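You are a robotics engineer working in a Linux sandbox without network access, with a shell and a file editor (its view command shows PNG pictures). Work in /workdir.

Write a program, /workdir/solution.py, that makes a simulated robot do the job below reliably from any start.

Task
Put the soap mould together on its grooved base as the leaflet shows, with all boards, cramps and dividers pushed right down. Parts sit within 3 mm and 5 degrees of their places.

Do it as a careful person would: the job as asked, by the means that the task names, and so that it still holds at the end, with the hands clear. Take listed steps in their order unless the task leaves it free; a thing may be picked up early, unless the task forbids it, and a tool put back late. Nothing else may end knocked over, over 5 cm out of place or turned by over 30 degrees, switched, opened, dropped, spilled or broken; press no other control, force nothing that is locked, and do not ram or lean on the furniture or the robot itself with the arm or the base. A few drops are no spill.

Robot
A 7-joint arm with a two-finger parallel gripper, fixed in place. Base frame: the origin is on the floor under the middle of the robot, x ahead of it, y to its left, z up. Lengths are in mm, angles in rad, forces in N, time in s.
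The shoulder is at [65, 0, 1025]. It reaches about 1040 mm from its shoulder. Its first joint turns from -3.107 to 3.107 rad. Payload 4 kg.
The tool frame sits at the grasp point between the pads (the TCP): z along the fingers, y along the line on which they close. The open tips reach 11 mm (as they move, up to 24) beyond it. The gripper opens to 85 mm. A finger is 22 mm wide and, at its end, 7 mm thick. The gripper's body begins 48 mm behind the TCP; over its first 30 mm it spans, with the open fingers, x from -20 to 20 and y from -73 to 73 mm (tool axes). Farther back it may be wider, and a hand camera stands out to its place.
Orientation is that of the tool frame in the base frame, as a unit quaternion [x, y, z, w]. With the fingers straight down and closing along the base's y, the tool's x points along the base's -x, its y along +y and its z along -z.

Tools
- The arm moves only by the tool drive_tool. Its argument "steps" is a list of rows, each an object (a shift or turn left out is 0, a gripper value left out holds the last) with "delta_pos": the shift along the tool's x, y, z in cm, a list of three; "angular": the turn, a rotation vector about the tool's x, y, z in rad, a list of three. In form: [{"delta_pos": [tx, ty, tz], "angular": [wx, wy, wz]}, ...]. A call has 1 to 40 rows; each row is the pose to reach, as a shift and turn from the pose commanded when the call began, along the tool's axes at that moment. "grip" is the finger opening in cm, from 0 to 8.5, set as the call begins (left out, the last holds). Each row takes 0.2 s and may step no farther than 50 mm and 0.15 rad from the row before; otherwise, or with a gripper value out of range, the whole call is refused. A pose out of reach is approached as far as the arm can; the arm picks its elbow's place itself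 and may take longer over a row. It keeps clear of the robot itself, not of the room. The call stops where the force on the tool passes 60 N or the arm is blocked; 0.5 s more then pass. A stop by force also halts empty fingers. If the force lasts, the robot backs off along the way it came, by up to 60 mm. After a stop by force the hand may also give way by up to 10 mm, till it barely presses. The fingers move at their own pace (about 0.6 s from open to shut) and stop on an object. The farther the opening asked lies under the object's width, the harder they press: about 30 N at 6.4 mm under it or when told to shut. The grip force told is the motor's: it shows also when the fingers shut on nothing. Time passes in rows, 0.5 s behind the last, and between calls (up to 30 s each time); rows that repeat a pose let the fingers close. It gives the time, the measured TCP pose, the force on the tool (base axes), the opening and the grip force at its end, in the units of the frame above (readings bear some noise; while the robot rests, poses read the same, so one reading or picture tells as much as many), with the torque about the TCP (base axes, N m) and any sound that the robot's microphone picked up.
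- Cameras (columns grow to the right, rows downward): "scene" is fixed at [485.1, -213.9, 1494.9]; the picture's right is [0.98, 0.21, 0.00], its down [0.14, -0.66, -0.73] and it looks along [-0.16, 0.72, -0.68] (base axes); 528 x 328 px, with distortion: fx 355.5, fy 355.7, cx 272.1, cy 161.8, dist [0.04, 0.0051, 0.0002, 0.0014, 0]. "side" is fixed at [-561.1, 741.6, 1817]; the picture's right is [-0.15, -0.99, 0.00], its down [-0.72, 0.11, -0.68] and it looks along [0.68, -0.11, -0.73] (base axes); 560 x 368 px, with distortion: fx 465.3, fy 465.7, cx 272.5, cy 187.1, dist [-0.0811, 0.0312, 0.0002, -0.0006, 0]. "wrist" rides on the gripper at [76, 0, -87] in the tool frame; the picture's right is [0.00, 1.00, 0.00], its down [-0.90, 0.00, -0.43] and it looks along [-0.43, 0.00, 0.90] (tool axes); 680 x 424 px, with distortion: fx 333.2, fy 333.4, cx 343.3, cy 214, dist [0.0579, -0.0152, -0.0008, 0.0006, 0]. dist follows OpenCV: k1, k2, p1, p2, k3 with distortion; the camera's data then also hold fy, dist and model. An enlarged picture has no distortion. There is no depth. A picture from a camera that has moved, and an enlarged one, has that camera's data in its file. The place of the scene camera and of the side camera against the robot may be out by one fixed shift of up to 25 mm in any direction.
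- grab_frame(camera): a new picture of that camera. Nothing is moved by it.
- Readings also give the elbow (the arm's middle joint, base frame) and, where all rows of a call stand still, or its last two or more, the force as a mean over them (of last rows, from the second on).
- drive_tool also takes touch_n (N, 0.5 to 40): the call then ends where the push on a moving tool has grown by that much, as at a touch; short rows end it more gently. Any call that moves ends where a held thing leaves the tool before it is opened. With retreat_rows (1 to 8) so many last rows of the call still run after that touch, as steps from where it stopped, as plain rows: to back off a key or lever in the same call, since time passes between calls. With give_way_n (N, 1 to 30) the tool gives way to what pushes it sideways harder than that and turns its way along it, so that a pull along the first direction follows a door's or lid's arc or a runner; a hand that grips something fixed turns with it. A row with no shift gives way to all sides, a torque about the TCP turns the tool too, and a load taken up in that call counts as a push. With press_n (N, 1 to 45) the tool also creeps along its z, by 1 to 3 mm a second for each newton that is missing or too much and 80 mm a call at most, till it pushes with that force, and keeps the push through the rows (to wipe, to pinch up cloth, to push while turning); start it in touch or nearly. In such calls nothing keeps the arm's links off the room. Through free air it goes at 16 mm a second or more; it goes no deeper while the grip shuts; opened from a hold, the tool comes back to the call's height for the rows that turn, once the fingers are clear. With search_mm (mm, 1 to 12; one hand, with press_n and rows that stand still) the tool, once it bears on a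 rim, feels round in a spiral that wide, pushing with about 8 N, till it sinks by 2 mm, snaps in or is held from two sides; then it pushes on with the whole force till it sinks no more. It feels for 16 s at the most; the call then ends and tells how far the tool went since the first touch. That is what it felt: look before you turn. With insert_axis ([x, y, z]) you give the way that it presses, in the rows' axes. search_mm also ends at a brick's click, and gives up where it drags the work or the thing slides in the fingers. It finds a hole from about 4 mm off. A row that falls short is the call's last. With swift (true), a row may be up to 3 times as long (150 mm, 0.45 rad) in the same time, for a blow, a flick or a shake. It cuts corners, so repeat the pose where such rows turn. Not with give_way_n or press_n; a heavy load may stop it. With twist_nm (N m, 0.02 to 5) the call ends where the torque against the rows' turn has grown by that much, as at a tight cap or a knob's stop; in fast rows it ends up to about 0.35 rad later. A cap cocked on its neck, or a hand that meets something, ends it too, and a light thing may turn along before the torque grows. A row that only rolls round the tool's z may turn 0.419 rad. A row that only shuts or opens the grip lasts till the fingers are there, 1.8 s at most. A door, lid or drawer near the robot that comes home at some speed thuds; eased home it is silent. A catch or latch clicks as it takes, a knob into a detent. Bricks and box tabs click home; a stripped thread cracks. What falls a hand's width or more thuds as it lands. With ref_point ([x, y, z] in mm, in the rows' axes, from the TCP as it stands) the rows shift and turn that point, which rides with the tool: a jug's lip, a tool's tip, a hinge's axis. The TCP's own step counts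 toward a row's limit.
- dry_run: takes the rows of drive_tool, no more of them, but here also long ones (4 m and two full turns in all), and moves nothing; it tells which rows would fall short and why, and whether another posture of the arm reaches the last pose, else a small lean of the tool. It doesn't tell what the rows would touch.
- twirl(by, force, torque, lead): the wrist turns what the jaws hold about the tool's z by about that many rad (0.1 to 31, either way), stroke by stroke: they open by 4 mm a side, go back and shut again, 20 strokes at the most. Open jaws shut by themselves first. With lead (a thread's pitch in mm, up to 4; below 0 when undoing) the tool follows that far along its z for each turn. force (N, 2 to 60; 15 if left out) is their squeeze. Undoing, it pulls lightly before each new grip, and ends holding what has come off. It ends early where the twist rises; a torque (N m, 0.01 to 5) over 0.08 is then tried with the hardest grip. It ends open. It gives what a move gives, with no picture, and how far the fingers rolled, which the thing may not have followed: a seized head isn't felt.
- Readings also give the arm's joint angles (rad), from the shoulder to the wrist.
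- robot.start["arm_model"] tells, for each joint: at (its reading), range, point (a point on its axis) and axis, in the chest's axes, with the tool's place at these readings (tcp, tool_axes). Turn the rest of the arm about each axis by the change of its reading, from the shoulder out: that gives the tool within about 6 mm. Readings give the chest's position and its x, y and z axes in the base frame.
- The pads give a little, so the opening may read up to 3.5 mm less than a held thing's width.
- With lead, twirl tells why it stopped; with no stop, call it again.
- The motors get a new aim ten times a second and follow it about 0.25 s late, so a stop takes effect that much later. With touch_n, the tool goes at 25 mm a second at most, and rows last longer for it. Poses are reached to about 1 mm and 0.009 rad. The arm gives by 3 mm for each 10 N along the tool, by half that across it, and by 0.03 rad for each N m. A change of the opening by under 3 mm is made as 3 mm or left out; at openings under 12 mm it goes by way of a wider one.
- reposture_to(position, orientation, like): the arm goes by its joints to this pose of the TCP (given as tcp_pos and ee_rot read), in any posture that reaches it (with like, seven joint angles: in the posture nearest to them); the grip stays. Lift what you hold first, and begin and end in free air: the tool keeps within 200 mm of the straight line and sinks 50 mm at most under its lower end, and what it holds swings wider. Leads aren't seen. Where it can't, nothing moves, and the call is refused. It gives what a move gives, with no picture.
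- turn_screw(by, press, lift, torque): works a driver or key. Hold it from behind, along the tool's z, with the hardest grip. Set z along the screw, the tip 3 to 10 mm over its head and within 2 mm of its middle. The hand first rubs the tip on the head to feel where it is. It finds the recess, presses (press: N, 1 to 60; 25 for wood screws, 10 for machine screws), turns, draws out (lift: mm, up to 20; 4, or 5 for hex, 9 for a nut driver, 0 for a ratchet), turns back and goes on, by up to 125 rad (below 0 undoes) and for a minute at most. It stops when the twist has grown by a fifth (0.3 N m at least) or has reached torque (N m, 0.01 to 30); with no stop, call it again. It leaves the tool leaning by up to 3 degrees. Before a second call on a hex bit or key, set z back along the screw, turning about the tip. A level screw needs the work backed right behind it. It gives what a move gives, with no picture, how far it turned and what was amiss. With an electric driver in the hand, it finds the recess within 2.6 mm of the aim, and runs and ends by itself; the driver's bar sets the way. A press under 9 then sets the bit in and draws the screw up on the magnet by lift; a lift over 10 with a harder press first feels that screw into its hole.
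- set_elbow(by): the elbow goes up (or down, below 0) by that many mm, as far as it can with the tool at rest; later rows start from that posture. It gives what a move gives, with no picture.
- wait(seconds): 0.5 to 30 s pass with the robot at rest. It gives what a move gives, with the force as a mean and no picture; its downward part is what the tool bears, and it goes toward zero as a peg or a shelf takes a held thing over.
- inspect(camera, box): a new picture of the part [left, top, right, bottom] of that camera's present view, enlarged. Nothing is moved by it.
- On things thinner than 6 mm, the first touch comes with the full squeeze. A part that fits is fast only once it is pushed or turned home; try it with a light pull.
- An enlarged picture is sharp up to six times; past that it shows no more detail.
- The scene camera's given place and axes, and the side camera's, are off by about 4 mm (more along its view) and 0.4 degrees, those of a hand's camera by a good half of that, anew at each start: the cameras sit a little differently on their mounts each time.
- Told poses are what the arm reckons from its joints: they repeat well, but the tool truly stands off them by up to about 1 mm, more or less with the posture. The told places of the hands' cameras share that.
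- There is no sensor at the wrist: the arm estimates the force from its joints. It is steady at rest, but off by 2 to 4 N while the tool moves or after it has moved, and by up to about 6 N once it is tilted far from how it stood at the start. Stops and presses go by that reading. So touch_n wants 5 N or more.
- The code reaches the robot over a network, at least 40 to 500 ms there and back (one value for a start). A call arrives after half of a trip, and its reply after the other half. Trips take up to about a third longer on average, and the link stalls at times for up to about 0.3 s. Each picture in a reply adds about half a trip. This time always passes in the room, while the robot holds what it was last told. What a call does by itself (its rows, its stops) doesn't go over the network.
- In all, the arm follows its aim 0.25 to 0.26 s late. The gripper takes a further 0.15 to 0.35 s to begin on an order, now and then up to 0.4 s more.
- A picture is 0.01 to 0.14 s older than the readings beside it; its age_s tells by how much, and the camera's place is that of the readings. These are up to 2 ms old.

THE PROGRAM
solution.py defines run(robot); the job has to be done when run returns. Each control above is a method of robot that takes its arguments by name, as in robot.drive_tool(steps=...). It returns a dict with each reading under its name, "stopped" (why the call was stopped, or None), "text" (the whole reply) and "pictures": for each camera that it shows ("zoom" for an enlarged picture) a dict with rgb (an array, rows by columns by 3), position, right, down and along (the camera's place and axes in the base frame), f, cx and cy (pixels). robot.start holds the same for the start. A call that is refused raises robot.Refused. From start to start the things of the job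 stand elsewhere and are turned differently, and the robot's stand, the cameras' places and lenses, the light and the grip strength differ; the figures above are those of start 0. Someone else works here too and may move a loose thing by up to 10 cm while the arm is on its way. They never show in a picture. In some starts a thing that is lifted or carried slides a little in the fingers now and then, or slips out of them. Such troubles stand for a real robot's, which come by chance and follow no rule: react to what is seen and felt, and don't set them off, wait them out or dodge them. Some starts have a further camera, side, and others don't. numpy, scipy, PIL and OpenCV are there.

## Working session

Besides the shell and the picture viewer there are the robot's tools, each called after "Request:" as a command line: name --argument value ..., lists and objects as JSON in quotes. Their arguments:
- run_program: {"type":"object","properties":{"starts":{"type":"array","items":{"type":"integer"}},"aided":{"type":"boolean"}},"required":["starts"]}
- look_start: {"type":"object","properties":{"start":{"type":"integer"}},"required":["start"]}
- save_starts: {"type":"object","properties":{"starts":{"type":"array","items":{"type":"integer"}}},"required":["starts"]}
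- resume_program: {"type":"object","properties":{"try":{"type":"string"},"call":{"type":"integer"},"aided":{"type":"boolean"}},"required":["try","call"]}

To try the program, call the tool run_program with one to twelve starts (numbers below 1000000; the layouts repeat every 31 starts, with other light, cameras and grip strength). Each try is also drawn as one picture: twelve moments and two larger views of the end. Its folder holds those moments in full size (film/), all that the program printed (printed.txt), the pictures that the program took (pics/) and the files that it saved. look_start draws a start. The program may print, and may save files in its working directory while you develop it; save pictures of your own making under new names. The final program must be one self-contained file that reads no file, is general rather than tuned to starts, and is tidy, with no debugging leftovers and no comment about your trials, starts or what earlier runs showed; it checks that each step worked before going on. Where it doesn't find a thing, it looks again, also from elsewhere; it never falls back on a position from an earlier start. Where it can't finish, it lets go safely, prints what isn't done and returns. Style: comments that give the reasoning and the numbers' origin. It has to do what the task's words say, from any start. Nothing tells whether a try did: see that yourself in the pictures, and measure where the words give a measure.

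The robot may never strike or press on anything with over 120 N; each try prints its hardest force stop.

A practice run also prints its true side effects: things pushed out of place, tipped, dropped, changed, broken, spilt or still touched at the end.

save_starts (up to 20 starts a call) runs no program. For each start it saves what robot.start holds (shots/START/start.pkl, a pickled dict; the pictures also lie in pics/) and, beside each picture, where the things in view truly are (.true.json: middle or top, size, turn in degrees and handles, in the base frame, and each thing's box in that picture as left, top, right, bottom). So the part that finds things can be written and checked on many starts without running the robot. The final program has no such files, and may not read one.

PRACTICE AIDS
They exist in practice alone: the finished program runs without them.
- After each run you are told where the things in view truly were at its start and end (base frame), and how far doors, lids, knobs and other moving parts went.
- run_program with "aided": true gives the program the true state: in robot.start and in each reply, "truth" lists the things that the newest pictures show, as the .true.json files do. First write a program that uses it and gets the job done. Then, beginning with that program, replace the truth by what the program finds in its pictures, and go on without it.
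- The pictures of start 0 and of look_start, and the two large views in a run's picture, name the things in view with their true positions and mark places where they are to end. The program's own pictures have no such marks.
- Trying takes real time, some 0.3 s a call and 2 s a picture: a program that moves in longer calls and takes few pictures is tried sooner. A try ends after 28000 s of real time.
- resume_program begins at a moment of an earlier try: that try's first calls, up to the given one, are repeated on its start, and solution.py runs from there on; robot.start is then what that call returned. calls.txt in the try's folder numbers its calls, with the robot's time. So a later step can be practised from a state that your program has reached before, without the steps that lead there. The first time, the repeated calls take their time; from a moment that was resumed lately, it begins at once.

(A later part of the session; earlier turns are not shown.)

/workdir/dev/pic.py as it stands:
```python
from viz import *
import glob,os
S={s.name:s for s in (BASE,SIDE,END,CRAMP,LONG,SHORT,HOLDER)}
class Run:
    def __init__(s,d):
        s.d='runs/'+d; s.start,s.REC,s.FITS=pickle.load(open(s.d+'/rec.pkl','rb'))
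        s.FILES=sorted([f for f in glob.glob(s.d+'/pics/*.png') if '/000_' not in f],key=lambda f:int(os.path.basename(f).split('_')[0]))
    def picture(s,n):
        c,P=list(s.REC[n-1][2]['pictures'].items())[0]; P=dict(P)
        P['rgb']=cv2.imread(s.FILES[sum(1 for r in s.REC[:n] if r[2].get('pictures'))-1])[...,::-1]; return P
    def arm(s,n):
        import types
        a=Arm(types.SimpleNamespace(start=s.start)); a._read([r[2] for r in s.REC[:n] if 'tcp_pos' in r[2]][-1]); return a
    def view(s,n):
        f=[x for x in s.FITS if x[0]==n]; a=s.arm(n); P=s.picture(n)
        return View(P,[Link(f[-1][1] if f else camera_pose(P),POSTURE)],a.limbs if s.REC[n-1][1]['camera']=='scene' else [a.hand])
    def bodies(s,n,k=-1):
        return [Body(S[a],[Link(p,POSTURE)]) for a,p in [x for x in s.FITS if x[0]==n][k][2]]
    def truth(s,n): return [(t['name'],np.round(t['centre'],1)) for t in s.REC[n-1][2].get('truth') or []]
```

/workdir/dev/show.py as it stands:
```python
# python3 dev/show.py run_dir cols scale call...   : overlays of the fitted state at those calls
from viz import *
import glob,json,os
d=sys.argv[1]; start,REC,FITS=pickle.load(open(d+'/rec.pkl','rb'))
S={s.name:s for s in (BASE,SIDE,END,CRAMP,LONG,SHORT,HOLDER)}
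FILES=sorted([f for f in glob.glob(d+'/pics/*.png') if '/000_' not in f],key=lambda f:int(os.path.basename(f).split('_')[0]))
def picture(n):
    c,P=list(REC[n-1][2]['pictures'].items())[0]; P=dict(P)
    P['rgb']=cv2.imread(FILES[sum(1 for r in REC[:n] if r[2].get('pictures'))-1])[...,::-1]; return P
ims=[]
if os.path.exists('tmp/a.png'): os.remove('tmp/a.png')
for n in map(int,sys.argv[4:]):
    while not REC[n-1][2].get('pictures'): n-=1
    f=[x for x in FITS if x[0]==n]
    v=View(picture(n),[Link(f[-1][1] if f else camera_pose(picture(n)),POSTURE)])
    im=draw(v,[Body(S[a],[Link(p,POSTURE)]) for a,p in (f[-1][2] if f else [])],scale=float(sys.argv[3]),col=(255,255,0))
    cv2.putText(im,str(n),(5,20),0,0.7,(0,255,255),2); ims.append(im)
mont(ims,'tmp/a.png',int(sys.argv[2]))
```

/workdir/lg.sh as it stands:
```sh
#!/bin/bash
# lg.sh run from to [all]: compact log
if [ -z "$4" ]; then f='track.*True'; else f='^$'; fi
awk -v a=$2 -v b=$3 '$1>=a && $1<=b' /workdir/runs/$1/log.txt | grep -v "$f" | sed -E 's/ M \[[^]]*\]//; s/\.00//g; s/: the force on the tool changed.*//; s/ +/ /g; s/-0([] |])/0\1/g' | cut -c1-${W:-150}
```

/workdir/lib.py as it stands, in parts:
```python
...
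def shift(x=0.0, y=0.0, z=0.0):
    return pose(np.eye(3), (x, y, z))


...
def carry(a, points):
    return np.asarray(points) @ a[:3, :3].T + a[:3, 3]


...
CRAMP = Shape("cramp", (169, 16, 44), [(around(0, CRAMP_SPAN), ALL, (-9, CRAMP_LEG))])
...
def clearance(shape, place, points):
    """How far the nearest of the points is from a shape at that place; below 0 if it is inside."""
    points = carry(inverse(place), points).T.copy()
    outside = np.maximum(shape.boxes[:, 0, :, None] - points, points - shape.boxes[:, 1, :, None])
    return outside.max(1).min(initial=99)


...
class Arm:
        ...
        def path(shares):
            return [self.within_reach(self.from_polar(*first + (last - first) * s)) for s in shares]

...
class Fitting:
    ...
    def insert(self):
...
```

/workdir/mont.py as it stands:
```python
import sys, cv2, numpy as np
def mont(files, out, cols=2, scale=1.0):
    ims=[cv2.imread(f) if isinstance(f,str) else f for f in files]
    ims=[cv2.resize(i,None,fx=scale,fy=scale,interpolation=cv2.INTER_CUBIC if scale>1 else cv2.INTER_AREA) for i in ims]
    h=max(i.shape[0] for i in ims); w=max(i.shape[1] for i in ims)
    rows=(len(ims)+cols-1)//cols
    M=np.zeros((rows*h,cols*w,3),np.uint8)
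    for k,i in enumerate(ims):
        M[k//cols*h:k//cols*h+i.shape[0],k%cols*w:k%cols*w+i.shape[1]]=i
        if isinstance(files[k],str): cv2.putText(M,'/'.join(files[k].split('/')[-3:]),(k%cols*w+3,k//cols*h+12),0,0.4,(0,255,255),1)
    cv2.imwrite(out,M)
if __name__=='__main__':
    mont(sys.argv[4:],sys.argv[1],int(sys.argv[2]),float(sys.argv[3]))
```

View /workdir/tmp/a.png

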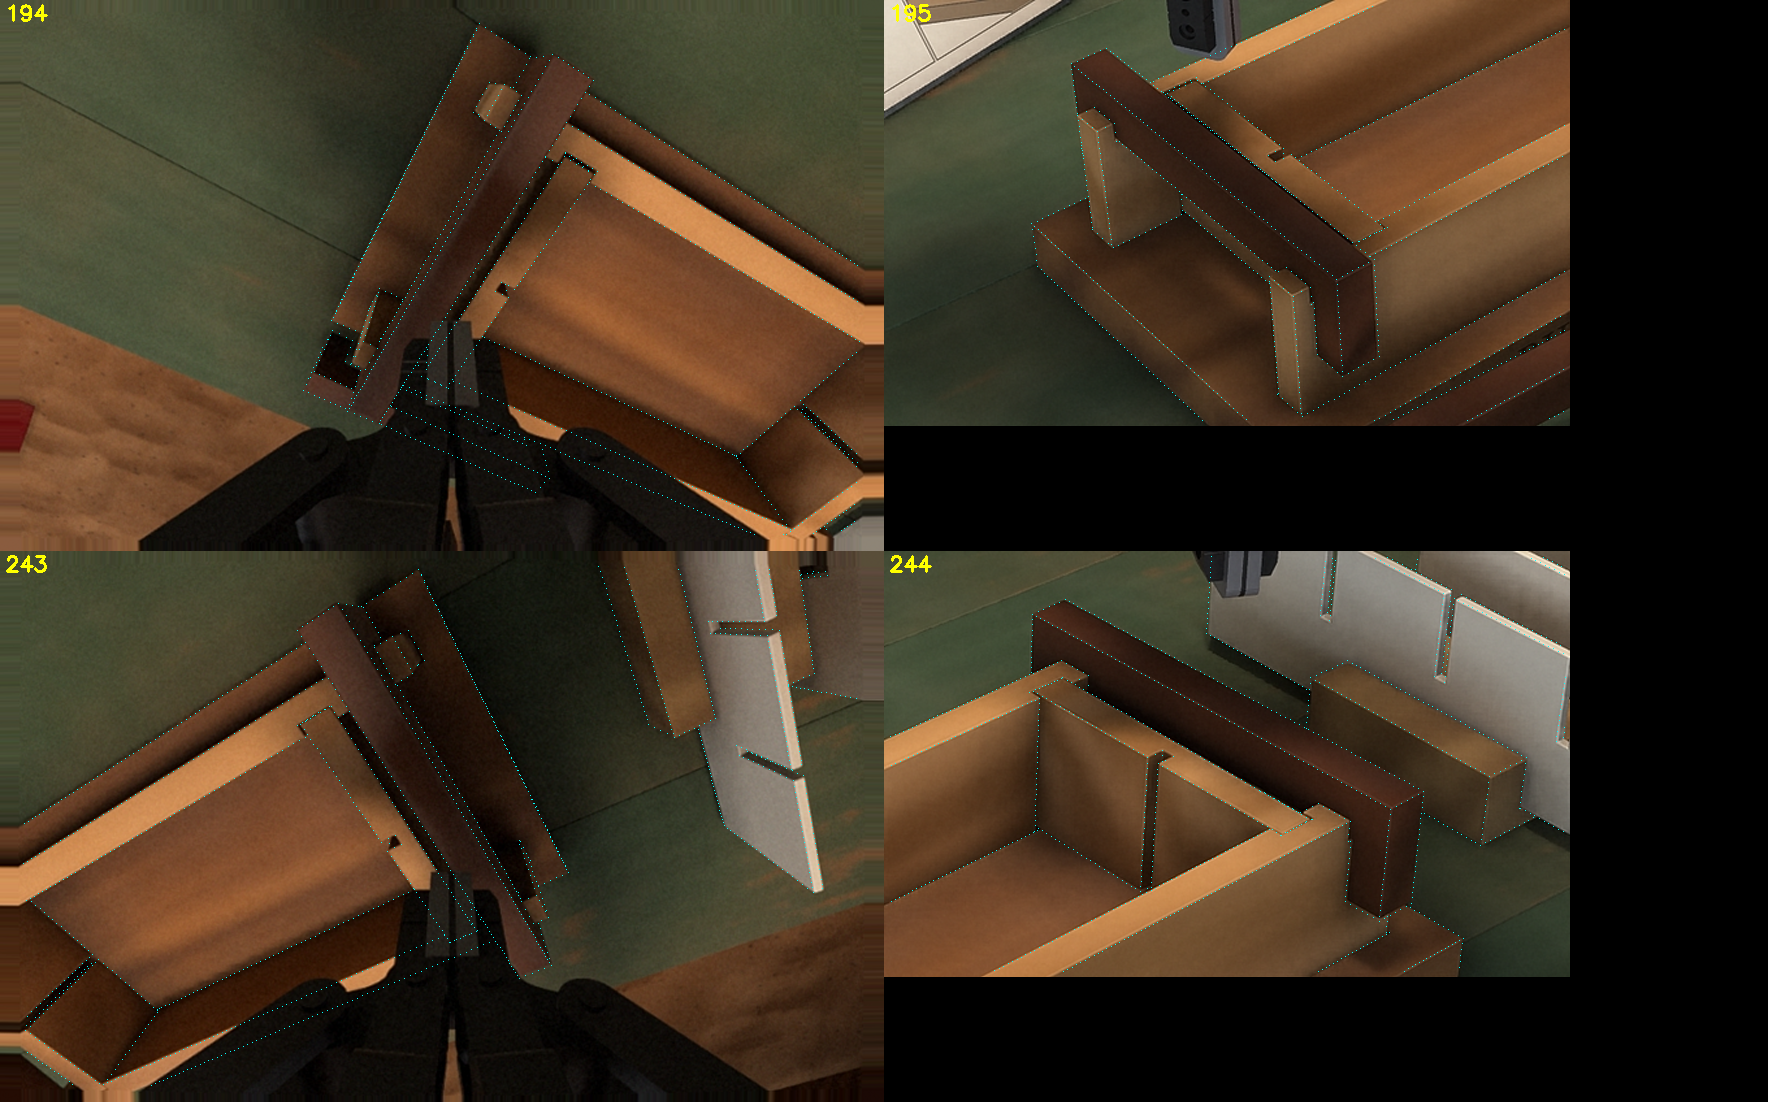

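```bash
cd /workdir && export W=230; ./lg.sh 042_start128 196 228 all | grep -v "track base" | cut -c1-130; sed -n 196,212p runs/042_start128/calls.txt | tr '\n' ';'; python3 dev/show.py runs/042_start128 3 0.9 199 201 203 204 205 209 256 261 278
```

```text
 196 296.1 drive [0 0 -30|0 0 0]x6 F [-0.7 1.8 -0.7] w 0.0 
 197 301.5 drive [-137.51 -1.94 51.28|474 -267 2076]x24 {'grip': 2.7} F [0.0 1.3 1.9] w 26.9 
 198 301.5 track cramp True 0.63/12 [-0.20 0.11 0|0 0 -2] top[0.05 0.09 -0.05|0 0 0]
 199 303.4 drive [28.43 0.93 57.67|3 0 1]x5 F [0.3 0.3 1.9] w 26.9 
 200 303.4 track cramp True 0.76/17 [0.72 0.08 0|0 0 2] top[-0.24 0.30 -0.01|0 0 0]
 201 305.6 drive [8.99 0.08 20.75|-1 0 -1]x6 {'touch_n': 10.0} F [0.8 1.0 1.5] w 26.9 
 202 305.6 track cramp True 0.67/22 [-0.35 -0.16 0|0 0 2] top[-0.06 0.25 0.13|0 1 0]
 203 307.7 drive [0 0 0|0 0 0]x4 {'grip': 0.0} F [0.8 1.3 2.6] w 16.0 
 205 307.7 track cramp held True 0.57/20 0.62/40 [0.35 -0.34 0.75|0 1 -1] 
 205 307.7 PUT cramp [-147.0 0.0 45.0]
 206 314.5 drive [154.01 -142.47 -202.97|-702 0 -1454]x28 F [0.7 -0.5 0.4] w 16.0 
 208 314.5 track cramp held True 0.73/19 0.68/45 [-0.80 -0.02 -0.29|-1 1 -4] 
 209 316.7 drive [16.66 -0.12 32.53|-1 0 -2]x4 F [0.9 0.8 2.2] w 16.0 
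 211 316.7 track cramp held True 0.76/19 0.68/44 [0.33 -0.02 0.02|0 -1 -1] 
 212 318.1 drive [-0.37 0.02 -0.29|-4 -1 0]x1 F [0.8 0.7 2.1] w 16.0 
 214 319.2 drive [-0.15 0.68 -0.23|8 0 -6]x1 F [1.3 1.2 1.4] w 16.0 
 216 320.2 drive [0.61 -0.59 0.14|-8 -4 8]x1 F [0.8 0.0 1.1] w 16.0 
 218 321.3 drive [-0.47 0.08 -0.40|6 2 0]x1 F [0.8 0.1 0.3] w 16.0 
 220 322.4 drive [-0.13 0.31 0.30|1 2 -3]x1 F [0.8 0.1 0.6] w 16.0 
 222 322.4 track cramp held True 0.71/19 0.66/44 [-0.16 -0.03 0.06|0 0 0] 
 222 322.4 lined 80 x -0.1 y -0.5 0.6 z 0.8 0.4
 223 324.3 drive [5.04 0.05 10.44|0 0 0]x3 {'touch_n': 25.0} F [0.9 0.2 1.4] w 16.0 
 225 324.3 track cramp held True 0.76/19 0.68/39 [0.11 -0.04 -0.11|0 1 1] 
 225 324.3 sunk 69 x -0.8 y 0.1 1.1 z 0.2 -0.6 F [-0.7 0.6 1.4] lag -0.3 
 226 326.3 drive [5.55 0.06 11.49|0 0 0]x4 {'touch_n': 25.0} F [0.8 1.4 0.2] w 16.0 
 228 326.3 track cramp held True 0.75/19 0.63/35 [-0.20 0.07 -0.21|1 3 -1] 
 228 326.3 sunk 56 x -0.1 y 3.8 5.1 z -0.1 -1.2 F [-1.6 -0.3 0.2] lag -0.4 
196 296.1 s drive_tool;197 301.5 s drive_tool;198 301.7 s grab_frame;199 303.4 s drive_tool;200 303.6 s grab_frame;201 305.6 s drive_tool;202 305.8 s grab_frame;203 307.7 s drive_tool;204 307.9 s grab_frame;205 308.1 s inspect;206 314.5 s drive_tool;207 314.7 s grab_frame;208 315.0 s inspect;209 316.7 s drive_tool;210 316.9 s grab_frame;211 317.1 s inspect;212 318.1 s drive_tool;
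```

View /workdir/tmp/a.png

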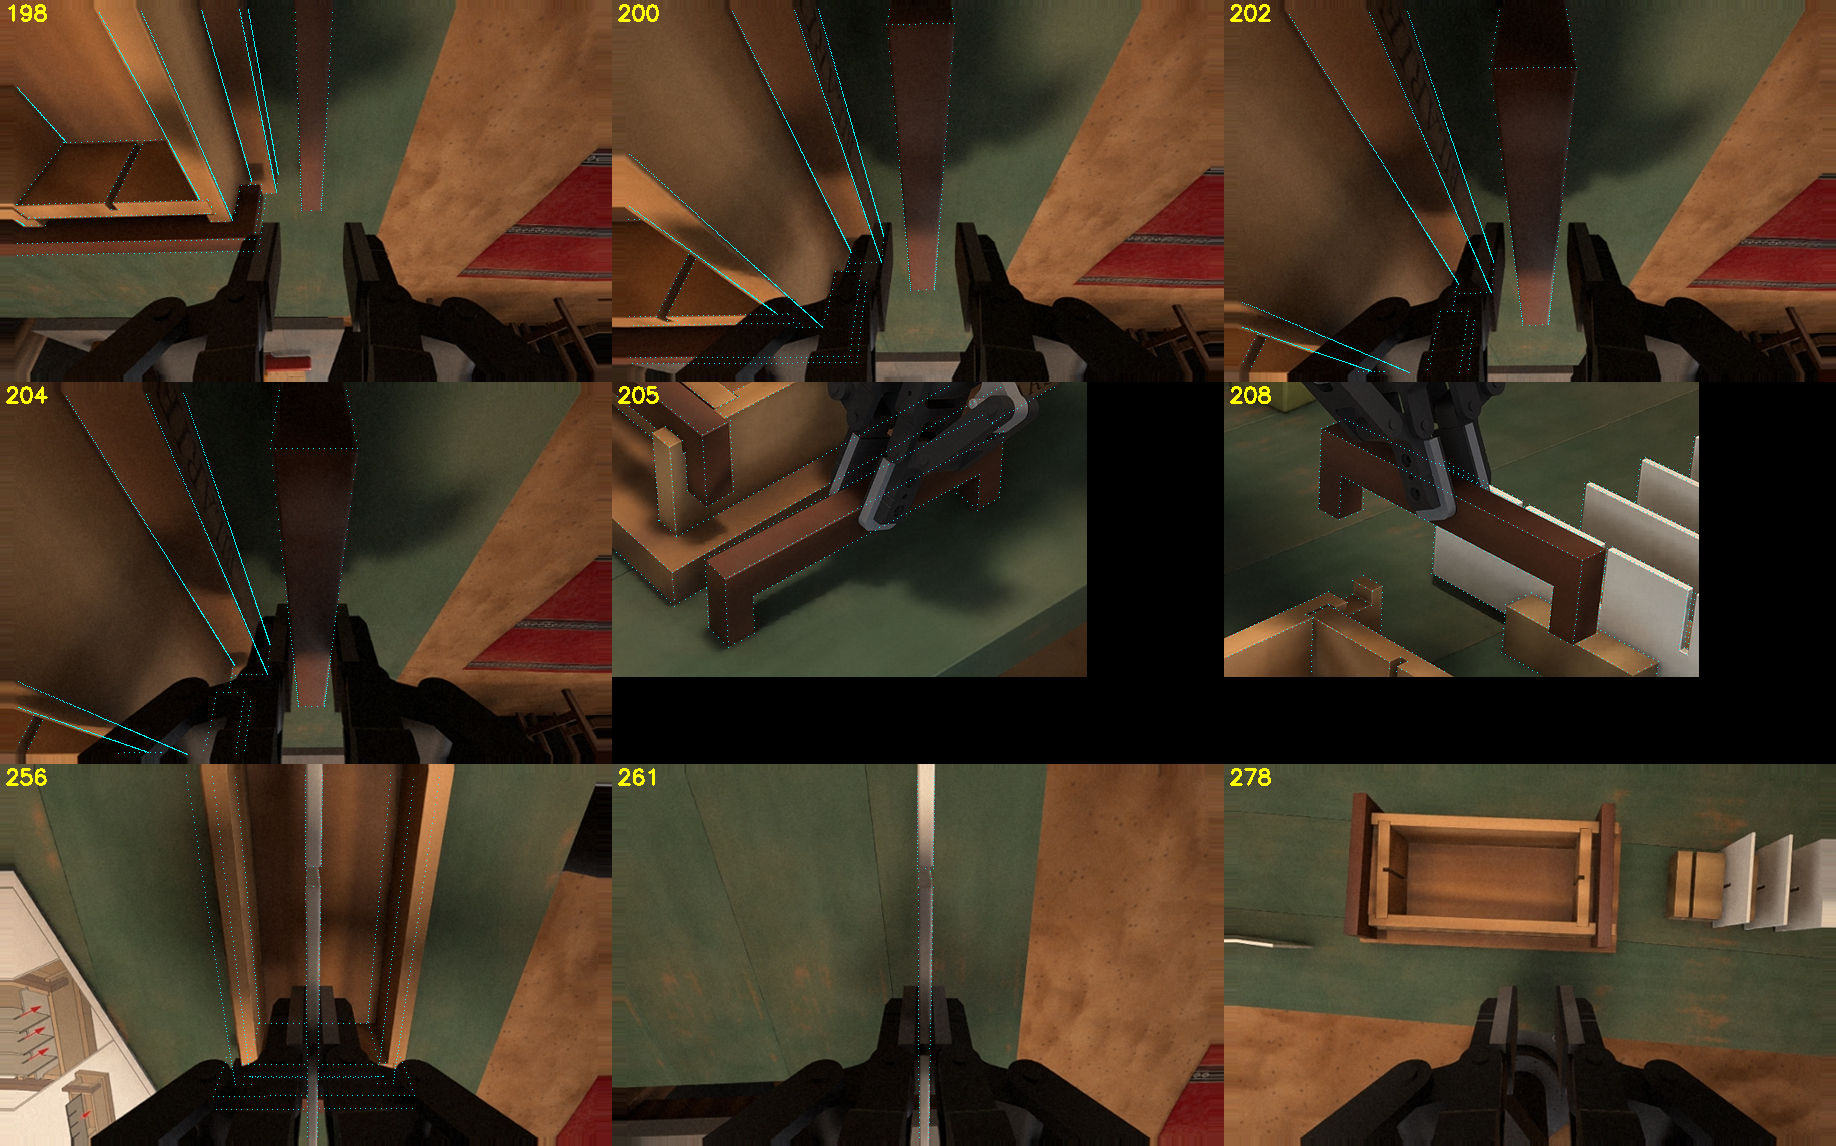

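```bash
cd /workdir && cat > dev/cr.py <<'E'
import sys,re; sys.path.insert(0,'dev')
from pic import *
for d in sorted(sum([glob.glob('runs/'+p) for p in sys.argv[1:]],[])):
    if not os.path.exists(d+'/log.txt'): continue
    L=open(d+'/log.txt').read().split('\n')
    P=[(int(l[:4]),re.findall(r'\[(.*?)\]',l)[0]) for l in L if ' proud cramp' in l]
    if len(P)<4: continue
    r=Run(d[5:]); picks=[int(l[:4]) for l in L if 'PUT cramp' in l]
    f=[x for x in r.FITS if x[0]<=picks[-1]][-1][2]
    seated=[p for a,p in f[:-1] if a=='cramp']; held=f[-1][1]
    gap=min(clearance(CRAMP,seated[0],carry(shift(z=z)@held,CRAMP.outline)) for z in (20,40,60)) if seated else -1
    print(d[5:],'gap %.0f'%gap,P[:6])
E
python3 dev/cr.py '033_*' '038_*' '040_*' '042_*' | cut -c1-170
```

```text
033_start35 gap 99 [(182, '-0.2 0.7'), (225, '0.7 -0.7'), (462, '-0.3 0.4'), (462, '0.8 0.5')]
033_start38 gap 99 [(196, '-0.3 1.3'), (253, '0.1 1.4'), (471, '-0.1 0.2'), (471, '-0.5 0.8')]
033_start42 gap 82 [(185, '-0.3 0.1'), (222, '0.1 -0.7'), (415, '-0.9 0.1'), (415, '0.3 0.0'), (426, '-1.0 0.0'), (426, '0.3 -0.2')]
033_start44 gap 99 [(198, '-0.2 0.4'), (235, '-0.6 -0.2'), (448, '0.5 0.7'), (448, '-0.8 0.0')]
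033_start48 gap 99 [(227, '-0.4 0.5'), (281, '0.3 -0.4'), (504, '-0.2 -0.7'), (504, '0.5 0.2')]
033_start52 gap 99 [(189, '0.6 -0.1'), (232, '1.0 0.7'), (482, '0.4 1.0'), (482, '0.7 1.1')]
033_start55 gap 99 [(198, '0.2 -0.0'), (239, '-0.5 1.2'), (447, '0.6 -0.1'), (447, '-0.4 0.7')]
033_start56 gap 92 [(201, '0.8 -0.5'), (252, '-0.1 0.5'), (478, '0.9 -0.1'), (478, '-0.4 1.0')]
033_start58 gap 76 [(196, '-0.4 1.0'), (233, '-0.6 0.8'), (443, '-1.2 0.6'), (443, '0.7 0.7')]
033_start59 gap 47 [(197, '1.5 0.0'), (250, '0.5 0.1'), (451, '0.6 0.2'), (451, '0.5 0.1')]
033_start60 gap 99 [(195, '1.6 -0.5'), (239, '-0.3 0.4'), (461, '0.7 0.5'), (461, '-0.2 -0.2')]
040_start100 gap 85 [(192, '-0.1 0.3'), (241, '-0.1 0.9'), (513, '0.0 0.9'), (513, '0.1 0.6')]
040_start101 gap 99 [(186, '1.0 -0.4'), (223, '-0.2 0.6'), (443, '0.5 0.6'), (443, '-0.3 0.1')]
040_start102 gap 99 [(202, '-0.3 0.2'), (242, '1.4 -0.4'), (475, '-0.8 -0.1'), (475, '0.8 0.7')]
040_start103 gap 74 [(180, '-0.1 0.2'), (233, '1.2 -0.7'), (444, '-0.5 -0.2'), (444, '0.9 0.7')]
040_start104 gap 99 [(220, '1.3 -0.1'), (258, '0.2 1.2'), (476, '0.5 1.1'), (476, '-0.3 0.8')]
040_start105 gap 54 [(209, '-0.1 2.0'), (214, '0.5 1.4'), (257, '0.7 -0.2'), (467, '-0.1 0.9'), (467, '1.0 0.0')]
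040_start106 gap 99 [(211, '0.4 -0.6'), (254, '-0.4 1.0'), (474, '0.1 -0.2'), (474, '0.4 0.3')]
040_start107 gap 52 [(202, '-0.1 0.6'), (251, '0.2 0.2'), (495, '0.2 0.1'), (495, '-0.0 0.8')]
040_start108 gap 99 [(194, '0.4 -1.1'), (232, '-0.5 0.7'), (466, '0.6 0.6'), (466, '-0.6 0.7')]
040_start109 gap 94 [(193, '2.0 -0.3'), (198, '1.7 -0.5'), (248, '-0.3 -0.5'), (464, '0.4 0.6'), (464, '-1.0 0.0')]
040_start111 gap 99 [(192, '0.7 0.2'), (230, '-0.5 1.4'), (441, '0.2 -0.2'), (441, '0.5 0.8')]
042_start121 gap 99 [(465, '0.5 0.5'), (570, '0.6 -0.4'), (839, '0.3 0.4'), (839, '0.2 0.6')]
042_start122 gap 99 [(296, '-0.0 1.3'), (339, '-0.5 -0.0'), (595, '3.4 0.1'), (595, '0.4 1.2'), (606, '0.3 1.6'), (606, '0.9 1.1')]
042_start124 gap 61 [(232, '-0.4 0.4'), (274, '-0.0 1.6'), (521, '0.2 0.8'), (521, '-0.6 0.9')]
042_start125 gap 34 [(383, '0.2 0.2'), (421, '0.9 -0.3'), (860, '-0.2 0.1'), (860, '1.0 0.2')]
042_start126 gap 24 [(200, '0.6 -0.1'), (243, '1.1 1.1'), (612, '0.0 -0.8'), (612, '0.6 0.9')]
042_start127 gap 75 [(274, '0.6 0.3'), (314, '-0.1 1.5'), (550, '0.6 0.3'), (550, '0.2 0.2')]
042_start128 gap 99 [(195, '1.6 0.4'), (244, '0.7 -0.2'), (428, '5.8 6.4'), (433, '5.6 6.4'), (438, '5.6 6.4'), (578, '3.6 6.5')]
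```

```bash
cd /workdir && export W=230; ./lg.sh 042_start125 217 227 all | cut -c1-130; ./lg.sh 042_start125 494 503 all | cut -c1-130;  ./lg.sh 042_start126 290 301 all | cut -c1-130; ./lg.sh 042_start126 400 407 all | cut -c1-130; python3 dev/show.py runs/042_start125 4 0.6 212 226 492 502; cp tmp/a.png tmp/b.png; python3 dev/show.py runs/042_start126 4 0.6 294 300 402 406; python3 -c "
import cv2,numpy as np,sys
sys.path.insert(0,'dev')
from mont import mont
mont([cv2.imread('tmp/b.png'),cv2.imread('tmp/a.png')],'tmp/a.png',1)"; grep -h "no longer where" runs/0[0-3]*/log.txt | grep TROUBLE | cut -c13- | sort | uniq -c
```

```text
 217 432.3 drive [32.31 0.20 23.58|0 0 0]x27 {'touch_n': 6} F [1.4 3.6 2.1] w 54.8 stopped in row 7
 219 435.0 drive [0 0 0|0 0 0]x4 {'grip': 6.7} F [1.3 3.5 2.2] w 67.2 
 219 435.0 let go, up [1. 03 01] low 2.1
 220 437.2 drive [0 0 -45|0 0 0]x6 F [-0.8 3.8 2.3] w 67.2 
 220 437.2 PICK short end [195.1 583.1 807.0] x 0.0 pitch 0.78 depth 28 roll 0
 221 442.2 drive [-43.74 -0.21 -31.81|0 0 0]x7 F [0.9 4.8 1.6] w 67.2 
 222 446.9 repos {'position': [204.4, 507.5, 960.7], 'like': [0.825551246747631, 0.5047394948443719, 0.0, 1.9873260187823418, -1.3
 223 454.9 drive [-2.02 42.96 53.78|-1361 104 -2666]x35 {'grip': 2.5} F [1.2 2.6 -0.4] w 25.2 
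 224 461.6 drive [19.36 -31.40 56.65|-686 -573 -1638]x29 {'grip': 2.5} F [-1.2 4.3 1.7] w 25.2 
 226 461.6 track short end False 0.09/24 0.04/23 [0 0 0|0 0 0] top[-0.14 0.44 0.42|1 1 -1]
 226 461.6 TROUBLE the short end is no longer where it was
 226 461.6 CAUGHT Trouble the short end is no longer where it was
 227 465.4 drive [0 0 0|0 0 0]x3 F [-1.1 4.3 1.6] w 25.2 
 494 960.8 drive [0.03 0.05 -0.07|0 -1 -1]x1 F [-2.4 4.2 1.2] w 70.0 
 495 966.8 drive [-86.70 -0.70 85.83|0 0 0]x25 {'touch_n': 10.0} F [-0.2 2.9 3.1] w 70.0 stopped in row 25
 497 969.7 drive [0 0 0|0 0 0]x4 {'grip': 8.2} F [0.2 2.8 2.6] w 82.0 
 497 969.7 let go, up [-1. 02 07] low 21.5
 498 971.8 drive [0 0 -45|0 0 0]x6 F [-1.6 3.5 0.0] w 82.0 
 498 971.8 PICK long divider [551.2 326.8 888.3] x 0.0 pitch -0.78 depth 28 roll 0
 499 975.7 drive [99.61 -0.10 -98.78|0 0 0]x9 F [-0.5 5.7 0.9] w 82.0 
 500 987.0 drive [-48.97 -78.67 118.50|-1114 -7 1109]x39 {'grip': 1.5} F [-1.4 3.0 -0.4] w 15.1 
 502 987.0 track long divider False 0.27/29 0.09/49 [0 0 0|0 0 0] top[-1.15 -0.19 0.37|1 2 2]
 502 987.0 TROUBLE the long divider is no longer where it was
 502 987.0 CAUGHT Trouble the long divider is no longer where it was
 503 990.8 drive [0 0 0|0 0 0]x3 F [-1.3 3.1 -0.3] w 15.1 
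 290 383.4 drive [-42.36 214.43 -20.20|-185 0 389]x9 F [-2.1 1.0 -0.6] w 16.0 
 293 383.4 EXAMINE long divider True [151.8 596.2 736.4] up [-0. -1. 0.] miss None
 293 383.4 SURVEY level 734.9 mount [-2.08 1.06 1.29|1 -1 -2] [('base', [473.0, 441.0, 735.0], 141), ('short divider', [711.0, 147
 293 383.4 PICK long divider [151.3 631.2 736.3] x 0.0 pitch 0.78 depth 5 roll 0
 294 389.4 drive [12.91 0 -27.08|0 0 0]x6 F [-2.4 0.1 -1.8] w 16.0 
 295 397.7 drive [5.72 -92.92 197.85|1125 217 -1602]x38 {'grip': 8.1} F [0.9 1.1 -0.7] w 80.8 
 297 397.7 track long divider True 0.89/45 0/0 [-0.26 0.03 0.61|-2 4 1] top[-0.06 0.01 0.13|0 0 0]
 298 400.0 drive [-34.52 0.18 55.03|1 5 0]x5 F [1.4 -0.2 1.1] w 80.8 
 300 400.0 track long divider False 0.03/49 0.04/7 [0 0 0|0 0 0] top[-0.06 0.01 0.13|0 0 0]
 300 400.0 TROUBLE the long divider is no longer where it was
 300 400.0 CAUGHT Trouble the long divider is no longer where it was
 301 402.7 drive [0 0 0|0 0 0]x3 F [1.4 -0.2 1.0] w 80.8 
 401 567.9 track base True 0.85/82 0.79/142 [-0.22 -0.04 0|0 0 0] top[-0.34 0.19 0.30|-2 0 0]
 401 567.9 track long divider True 0.85/82 0.79/140 [-0.09 -0.03 -0.12|0 2 0] top[-0.30 0.14 0.27|-1 0 0]
 401 567.9 proud long divider [-0.5 0.2] 0.88 
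 401 567.9 PICK short divider [683.6 163.5 743.3] x 0 pitch 0.15 depth 25 roll 0
 402 571.0 drive [-0.18 -0.19 -30|0 0 0]x6 F [-0.1 0.5 -1.8] w 16.0 
 403 574.4 repos {'position': [473.2, 441.0999999999999, 952.9], 'like': [0.8215593427674536, 0.7846720304959749, 0.0, 0.978470065
 404 580.0 drive [-216.24 -27.53 29.04|-126 36 2954]x25 {'grip': 1.5} F [-1.0 1.5 -0.5] w 16.0 
 405 584.3 drive [107.49 74.27 25.48|-212 49 1712]x18 {'grip': 1.5} F [0.3 1.6 -1.1] w 16.0 
 406 584.3 track short divider False 0.08/11 [0 0 0|0 0 0] top[-0.30 0.14 0.27|-1 0 0]
 406 584.3 TROUBLE the short divider is no longer where it was
 406 584.3 CAUGHT Trouble the short divider is no longer where it was
 407 585.9 drive [0 0 0|0 0 0]x3 F [0.3 1.7 -1.2] w 16.0 
     17 TROUBLE the base is no longer where it was
      4 TROUBLE the long divider is no longer where it was
      6 TROUBLE the long side is no longer where it was
      6 TROUBLE the short divider is no longer where it was
```

View /workdir/tmp/a.png

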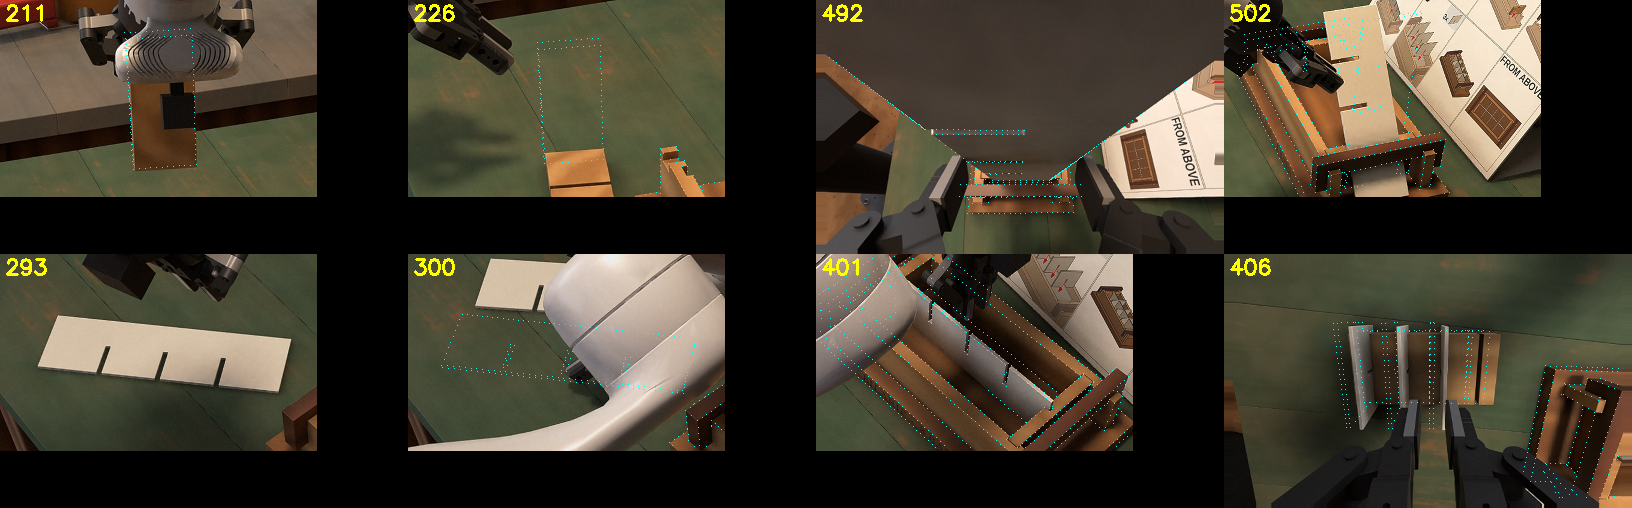

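```bash
cd /workdir && wc -l src/*.py && cat src/h_job.py
```

```text
    10 src/0_head.py
    60 src/a_poses.py
   127 src/b_shapes.py
   338 src/c_fit.py
   204 src/d_find.py
   181 src/e_arm.py
   445 src/f_bench.py
   342 src/g_plan.py
   324 src/h_job.py
  2031 total
# ---------------------------------------------------------------------------------------------
# The job
# ---------------------------------------------------------------------------------------------

HEADROOM = 40.0     # mm between what travels and what stands; a held part may sag by 25 of them
HOVER = 3.0         # mm; a part's foot over a gate while it is lined up
TOUCH = 10.0        # N; well over the error in the arm's force
PUSH = 25.0         # N; the most that one stroke may add
PRESS = 45.0        # N; the stiffest fits need that much
ATTEMPTS = 15       # fresh starts after trouble: more than one for each of the ten parts
RIGHT_DOWN = 1.8    # mm; the task allows 3, and heights are seen to about 1


class Fitting:
    """Brings the held part down into its seat, by sight and by touch.

    The joints have 1 mm of play, and their eased edges take a part from about 1.3 mm off. A
    corner that catches turns the part between the pads before the arm feels it, so the part
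    passes each gate in a short stroke with a look behind it.
    """

    def __init__(self, bench, seat, grasp):
        self.bench, self.arm, self.part, self.seat = bench, bench.arm, bench.held, seat
        self.roll = grasp.roll_at(self.arm, seat.aim(bench.base, seat.gates[0] + 8))
        self.bias = np.eye(4)

    def see(self):
        views = self.bench.look_at(self.part)
        self.bench.see_held(views)
        self.bench.see_mould(views)

    def aim(self, z):
        """The part's pose with its foot at height z. A cramp's legs would wedge in the notches,
        so they go over the sides 4 mm beside them."""
        aside = 4 * (self.seat.shape is CRAMP and z > self.seat.gates[1] + 8)
        return self.seat.aim(self.bench.base, z) @ self.bias @ shift(y=aside) @ turn(x=self.roll)

    def heights(self):
        return carry(inverse(self.bench.base.pose) @ self.part.pose, self.part.shape.feet)[:, 2]

    def line_up(self, z):
        """Each move ends up to a millimetre off at the corners, so it takes turns of moving and
        looking till one falls well. The drag of a joint bends the arm aside by a millimetre more,
        so a part that drags is lined up with the push kept on."""
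        feet, trim, limit = self.part.shape.feet, np.zeros(6), np.array(spread(1.0, 0.006))
        bend = self.arm.aim @ inverse(self.arm.pose) if self.arm.lag > 1.5 else np.eye(4)
        for turns in range(10):
            miss = inverse(self.aim(z)) @ self.part.pose
            if (abs(carry(miss, feet) - feet) < np.multiply((0.35, 0.4, 1.2), 1 + 0.13 * turns)).all():
                return
            if turns:
                trim = np.clip(trim + 0.6 * difference(miss, np.eye(4)) * (1, 1, 1, 0, 1, 1), -limit, limit)
            # Rocking the part a little about its foot makes the arm's steps fall differently.
            rock = turn(x=0.006 * np.sin(2.4 * turns))
            self.arm.straight(bend @ self.bench.tool_for(self.aim(z) @ offset(trim) @ rock), 12)
            if turns % 5 == 0:
                self.see()
            else:
                self.bench.look()

    def stroke(self, z):
        """Straight down, just as the part is lined up."""
        self.arm.straight(shift(z=z - self.heights().mean()) @ self.arm.aim, 4, PUSH)

    def sink(self, z, lag=np.inf):
        """Tells whether the part got down to height z. One that drags is held up by a share of
        each stroke, and so gets more of them, as long as it stays level and within that lag."""
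        for _ in range(4 if self.part.shape in DIVIDERS else 1):
            self.stroke(z)
            self.see()
            if self.heights().max() < z + 2.5 or np.ptp(self.heights()) > 3.5 or self.arm.lag > lag:
                break
        return self.heights().max() < z + 4

    def pass_gate(self, gate):
        arm, through = self.arm, max(gate - 8, self.seat.release)
        z = back = gate + HOVER
        lag, inward = np.inf, 0.0
        if gate < self.seat.gates[0]:
            # The part drags by now. Lifted, it would take others along; pushed, it drifts off from the robot.
            self.sink(z)
            z, back, lag = self.heights().mean(), gate + 0.5, arm.lag
            inward = -np.cos(heading(self.part.pose) - arm.polar(arm.pose)[0])
        self.bias = shift(0.25 * inward)
        for tries, across in enumerate((0, 0.8, -0.8, 0, 0), 1):
            self.line_up(z)
            self.bias = np.eye(4)
            if self.part.shape is CRAMP and gate < RIM:
                return self.stroke(self.seat.release)
            tool = self.bench.tool_for(self.aim(through))
            if clearance(Hand(arm.opening), tool, obstacles(self.bench.mould, tool[:3, 3])) < -1.5:
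                raise Trouble(f"the {self.part.shape.name} has slid too deep between the fingers")
            if self.sink(through, lag + 4 * tries):
                return
            # Lifting frees a corner that has caught. The next try keeps a little farther from it.
            self.bias = shift(0.6 * inward + np.clip(np.diff(self.heights())[0] / 4, -0.7, 0.7), across)
            arm.straight(shift(z=arm.lag + 2) @ arm.aim, 4)
            z = back
        raise Trouble(f"the {self.part.shape.name} doesn't go down")

    def insert(self):
        self.see()
        for gate in self.seat.gates:
            if self.heights().max() > gate - 4:
                self.pass_gate(gate)
        if self.seat.release < self.seat.gates[-1] - 8:
            self.stroke(self.seat.release - 4)


class Job:
    def __init__(self, robot):
        self.arm = Arm(robot)
        self.steps = leaflet()
        self.bench = Bench(self.arm, sum(self.steps, []))
        self.grasp = None       # on a part that has been found to be held and may have been lifted
        self.trouble = None     # the latest

    def travel(self, goal, opening=None):
        """Draws the hand up slowly out of where it is, and goes over all things to the goal."""
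        arm, bench = self.arm, self.bench
        lead = arm.line(shift(z=30) @ arm.aim, 10.5)
        stops = [lead[-1], goal]
        if max(stop[2, 2] for stop in stops) > -np.cos(0.7):
            # From one steep lean to another the wrist might flip, so the hand is righted in between.
            stops[1:1] = [arm.from_polar(*arm.polar(stop)[:4]) for stop in stops]
        points = carry(inverse(bench.hand.value), bench.held.corners) if bench.held else [(0, 0, Hand(0).tip)]
        hang = max(tool[2, 3] - carry(tool, points)[:, 2].min() for tool in arm.route(lead[-1], stops))
        stops = [shift(z=max(bench.highest + HEADROOM + hang - stop[2, 3], 0)) @ stop for stop in stops]
        if bench.held:
            arm.swing(*stops, goal, lead=lead)
        else:
            arm.swing(stops[0], lead=lead)
            arm.untwist()
            arm.swing(*stops[1:], goal, opening=opening)

    def pick(self, part, grasp):
        arm, bench = self.arm, self.bench

        def tool(off):
            return grasp.drawn_out(part.pose, off) @ grasp.at_pick(arm, part.pose)[0]

        bench.failed.append(tool(0))
        if bench.straddled(part):
            arm.straight(tool(0), 4)
        else:
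            self.travel(shift(z=50) @ tool(grasp.depth + 22), grasp.at_pick(arm, part.pose)[1])
            bench.see_part(part)
            arm.swing(tool(grasp.depth + 8))
            bench.see_part(part)
            if arm.straight(tool(0), 4, TOUCH) and difference(arm.pose, tool(0))[2] > 2 + 0.3 * grasp.depth:
                raise Trouble(f"the fingers met something beside the {part.shape.name}")
            bench.see_part(part)
        arm.set_opening(0)
        bench.take(part, grasp)
        bench.see_held(bench.look_at(part))
        bench.failed.pop()
        self.grasp = grasp

    def let_go(self):
        """Opens the fingers on a part that rests on something, and tells where it does."""
        arm, bench = self.arm, self.bench
        arm.ease_off()
        bench.look()
        part, bench.held, self.grasp = bench.held, None, None
        bench.loose.append(bench.lay(part, part.pose))
        arm.set_opening(arm.opening + 1 + 2 * GAP)
        return part

    def draw_back(self):
        self.arm.straight(self.arm.aim @ shift(z=-45), 8)

    def set_down(self, place, anyhow=False):
        """Lowers the held part into a pose till it touches, and lets go."""
        arm, bench, part = self.arm, self.bench, self.bench.held
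        over = shift(z=bench.level + OVERHEAD - carry(place, part.shape.corners)[:, 2].min()) @ place
        self.travel(bench.tool_for(over))
        for _ in range(2):
            with contextlib.suppress(*[Trouble] * anyhow):
                bench.see_held(bench.look_at(part))
                arm.straight(bench.tool_for(over), 12)
        if not (arm.straight(shift(z=8 - OVERHEAD) @ arm.aim, 5, TOUCH) or arm.straight(shift(z=-40) @ arm.aim, 1.5, 6)):
            raise Trouble(f"the {part.shape.name} doesn't touch the bench")
        if arm.empty:
            raise Trouble(f"the {part.shape.name} is not in the fingers")
        self.let_go()
        # A divider is too thin to stand alone, so the open fingers stay by it and change their hold there.
        if not (part.shape in DIVIDERS and part.upright):
            self.draw_back()

    def put(self, seat):
        arm, bench = self.arm, self.bench
        entered = seat.takes(bench.base, bench.held)
        fitting = Fitting(bench, seat, self.grasp)
        if not entered:
            self.travel(bench.tool_for(fitting.aim(seat.gates[0] + HEADROOM)))
        fitting.insert()
        part = self.let_go()
        if seat.release > seat.floor:
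            self.press(seat, part)
        else:
            bench.settle(seat, part)
            arm.straight(shift(z=70) @ arm.aim, 12)

    def pointing(self, point, yaw):
        """The tool's pose with the tips of the shut fingers at a point."""
        tool = shift(*point) @ turn(z=yaw) @ DOWN @ shift(z=-Hand(0).tip)
        return self.arm.lean(tool, shift(*point) @ turn(z=self.arm.polar(tool)[0] + np.pi / 2))[1] @ tool

    def drag(self, part, way):
        """Sets the shut fingers on a lying part, over its middle so that it doesn't tip, and draws
        it along: their rubber holds it better than the bench does."""
        arm = self.arm
        middle = carry(part.pose, (0, 0, part.shape.height - part.shape.core.height / 2))
        tool = self.pointing(middle + (0, 0, 45), arm.polar(shift(*middle) @ DOWN)[0])
        self.travel(tool, 0)
        if arm.straight(shift(z=-60) @ arm.aim, 2, touch=6):
            arm.drive(arm.line(shift(*way) @ arm.aim, 8), press_n=TOUCH, insert_axis=(-arm.aim[2, :3]).tolist())
        self.draw_back()

    def press(self, seat, part, toward=0.0):
        """Pushes a part right down with the tips of the shut fingers, set aslant on its top at
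        some share of the way from its middle toward its end."""
        arm, x = self.arm, toward * part.shape.length / 2
        if part.shape not in TIGHT:     # between the dividers, which stand 15 mm over a board
            x = np.copysign(30 if abs(x) < 65 else 100, x)
        over = carry(part.pose, (x, 0, part.shape.height + 12))
        self.bench.settle(seat, part)
        tool = self.pointing(over, heading(arm.pose) - 0.5 * np.sign(arm.joints[6]))
        if arm.pose[2, 3] < tool[2, 3]:
            arm.straight(shift(z=tool[2, 3] - arm.pose[2, 3]) @ arm.aim, 10)
        arm.swing(tool, opening=0)
        way = over[2] - part.pose[2, 3] - part.shape.height
        arm.straight(shift(z=-way - GIVE * PRESS) @ arm.aim, 5, touch=40)
        arm.straight(shift(z=30) @ tool, 15)

    def inspect(self, seats, look):
        """Sees that the parts in these seats are right down, and presses any that isn't."""
        bench = self.bench
        for _ in range(2 + len(seats)):
            views = look(*[seat.part for seat in seats])
            bench.see_mould(views)
            proud = {seat: bench.see_seated(views, seat) for seat in seats}
            seat = max(seats, key=lambda seat: proud[seat].max())
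            ends = proud[seat]
            if ends.max() < RIGHT_DOWN:
                return
            self.press(seat, seat.part, 0.7 * np.clip((ends[0] - ends[1]) / ends.max(), -1, 1))
        raise Trouble(f"the {seat.shape.name} doesn't stay down")

    def turn_up(self, part):
        """Brings a fallen part a step nearer to standing."""
        if plan := choose_turn(self.bench, part):
            self.pick(part, plan[0])
            self.set_down(plan[1])
        else:
            self.drag(part, choose_drag(self.bench, part))
            self.bench.survey()

    def advance(self, seats):
        """Does the next thing toward filling these seats."""
        bench, shape = self.bench, seats[0].shape
        if not (parts := bench.next_parts(shape)):
            raise Trouble(f"a {shape.name} is not to be found")
        part, seat = parts[0], bench.seat_under(parts[0])
        if not (part.upright and part.shape is shape):
            return self.turn_up(part)
        if seat and carry(inverse(bench.base.pose) @ part.pose, shape.feet)[:, 2].max() < seat.gates[-1] - 2:
            self.press(seat, part)
        else:
            seat, part, grasp, seat.place = choose(bench, [seat] if seat else seats, parts)
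            self.pick(part, grasp)
            self.put(seat)
        self.inspect([seat], bench.look_at)

    def assemble(self):
        self.bench.survey()
        for step in self.steps:
            for moves in itertools.count():
                if not (seats := self.bench.open_seats(step[0].shape)):
                    break
                if moves == 5 * len(step):      # enough for every part to be set up first
                    raise Trouble(f"a {step[0].shape.name} can't be set up")
                self.advance(seats)
        self.inspect(self.bench.seats, self.bench.look_round)

    def free_hand(self):
        """Leaves a held part where it rests or sticks; one that hangs free is set down."""
        arm, bench = self.arm, self.bench
        arm.drive([arm.aim] * 3)        # fingers that have just lost a part need that long to shut
        if arm.empty:
            bench.held = self.grasp = None
        if bench.held:
            bench.look()
            if self.grasp and not bench.seat_under(bench.held):
                self.grasp.tool = bench.tool_for(np.eye(4))
                plan = choose_rest(bench, bench.held, [(0, self.grasp)], 3 * HOPELESS, on_end=HOPELESS)
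                return self.set_down(plan[1] if plan else bench.held.pose, anyhow=True)
            self.let_go()
        self.draw_back()

    def withdraw(self):
        self.arm.swing(shift(z=100) @ self.arm.pose)

    def succeeds(self, *actions):
        try:
            for action in actions:
                action()
        except (Trouble, self.arm.robot.Refused) as trouble:
            self.trouble = trouble
            return False
        return True

    def work(self):
        """After any trouble the hand is freed, and the job is taken up from a fresh survey."""
        done = self.succeeds(self.assemble) or any(self.succeeds(self.free_hand, self.assemble) for _ in range(ATTEMPTS))
        if not done:
            any(self.succeeds(self.free_hand) for _ in range(3))
            left = [seat.shape.name for seat in self.bench.seats if not seat.part]
            print(f"The mould is not finished: {self.trouble}. Parts not in place: {', '.join(left) or 'none'}.")
        self.succeeds(self.withdraw)


def run(robot):
    Job(robot).work()
```

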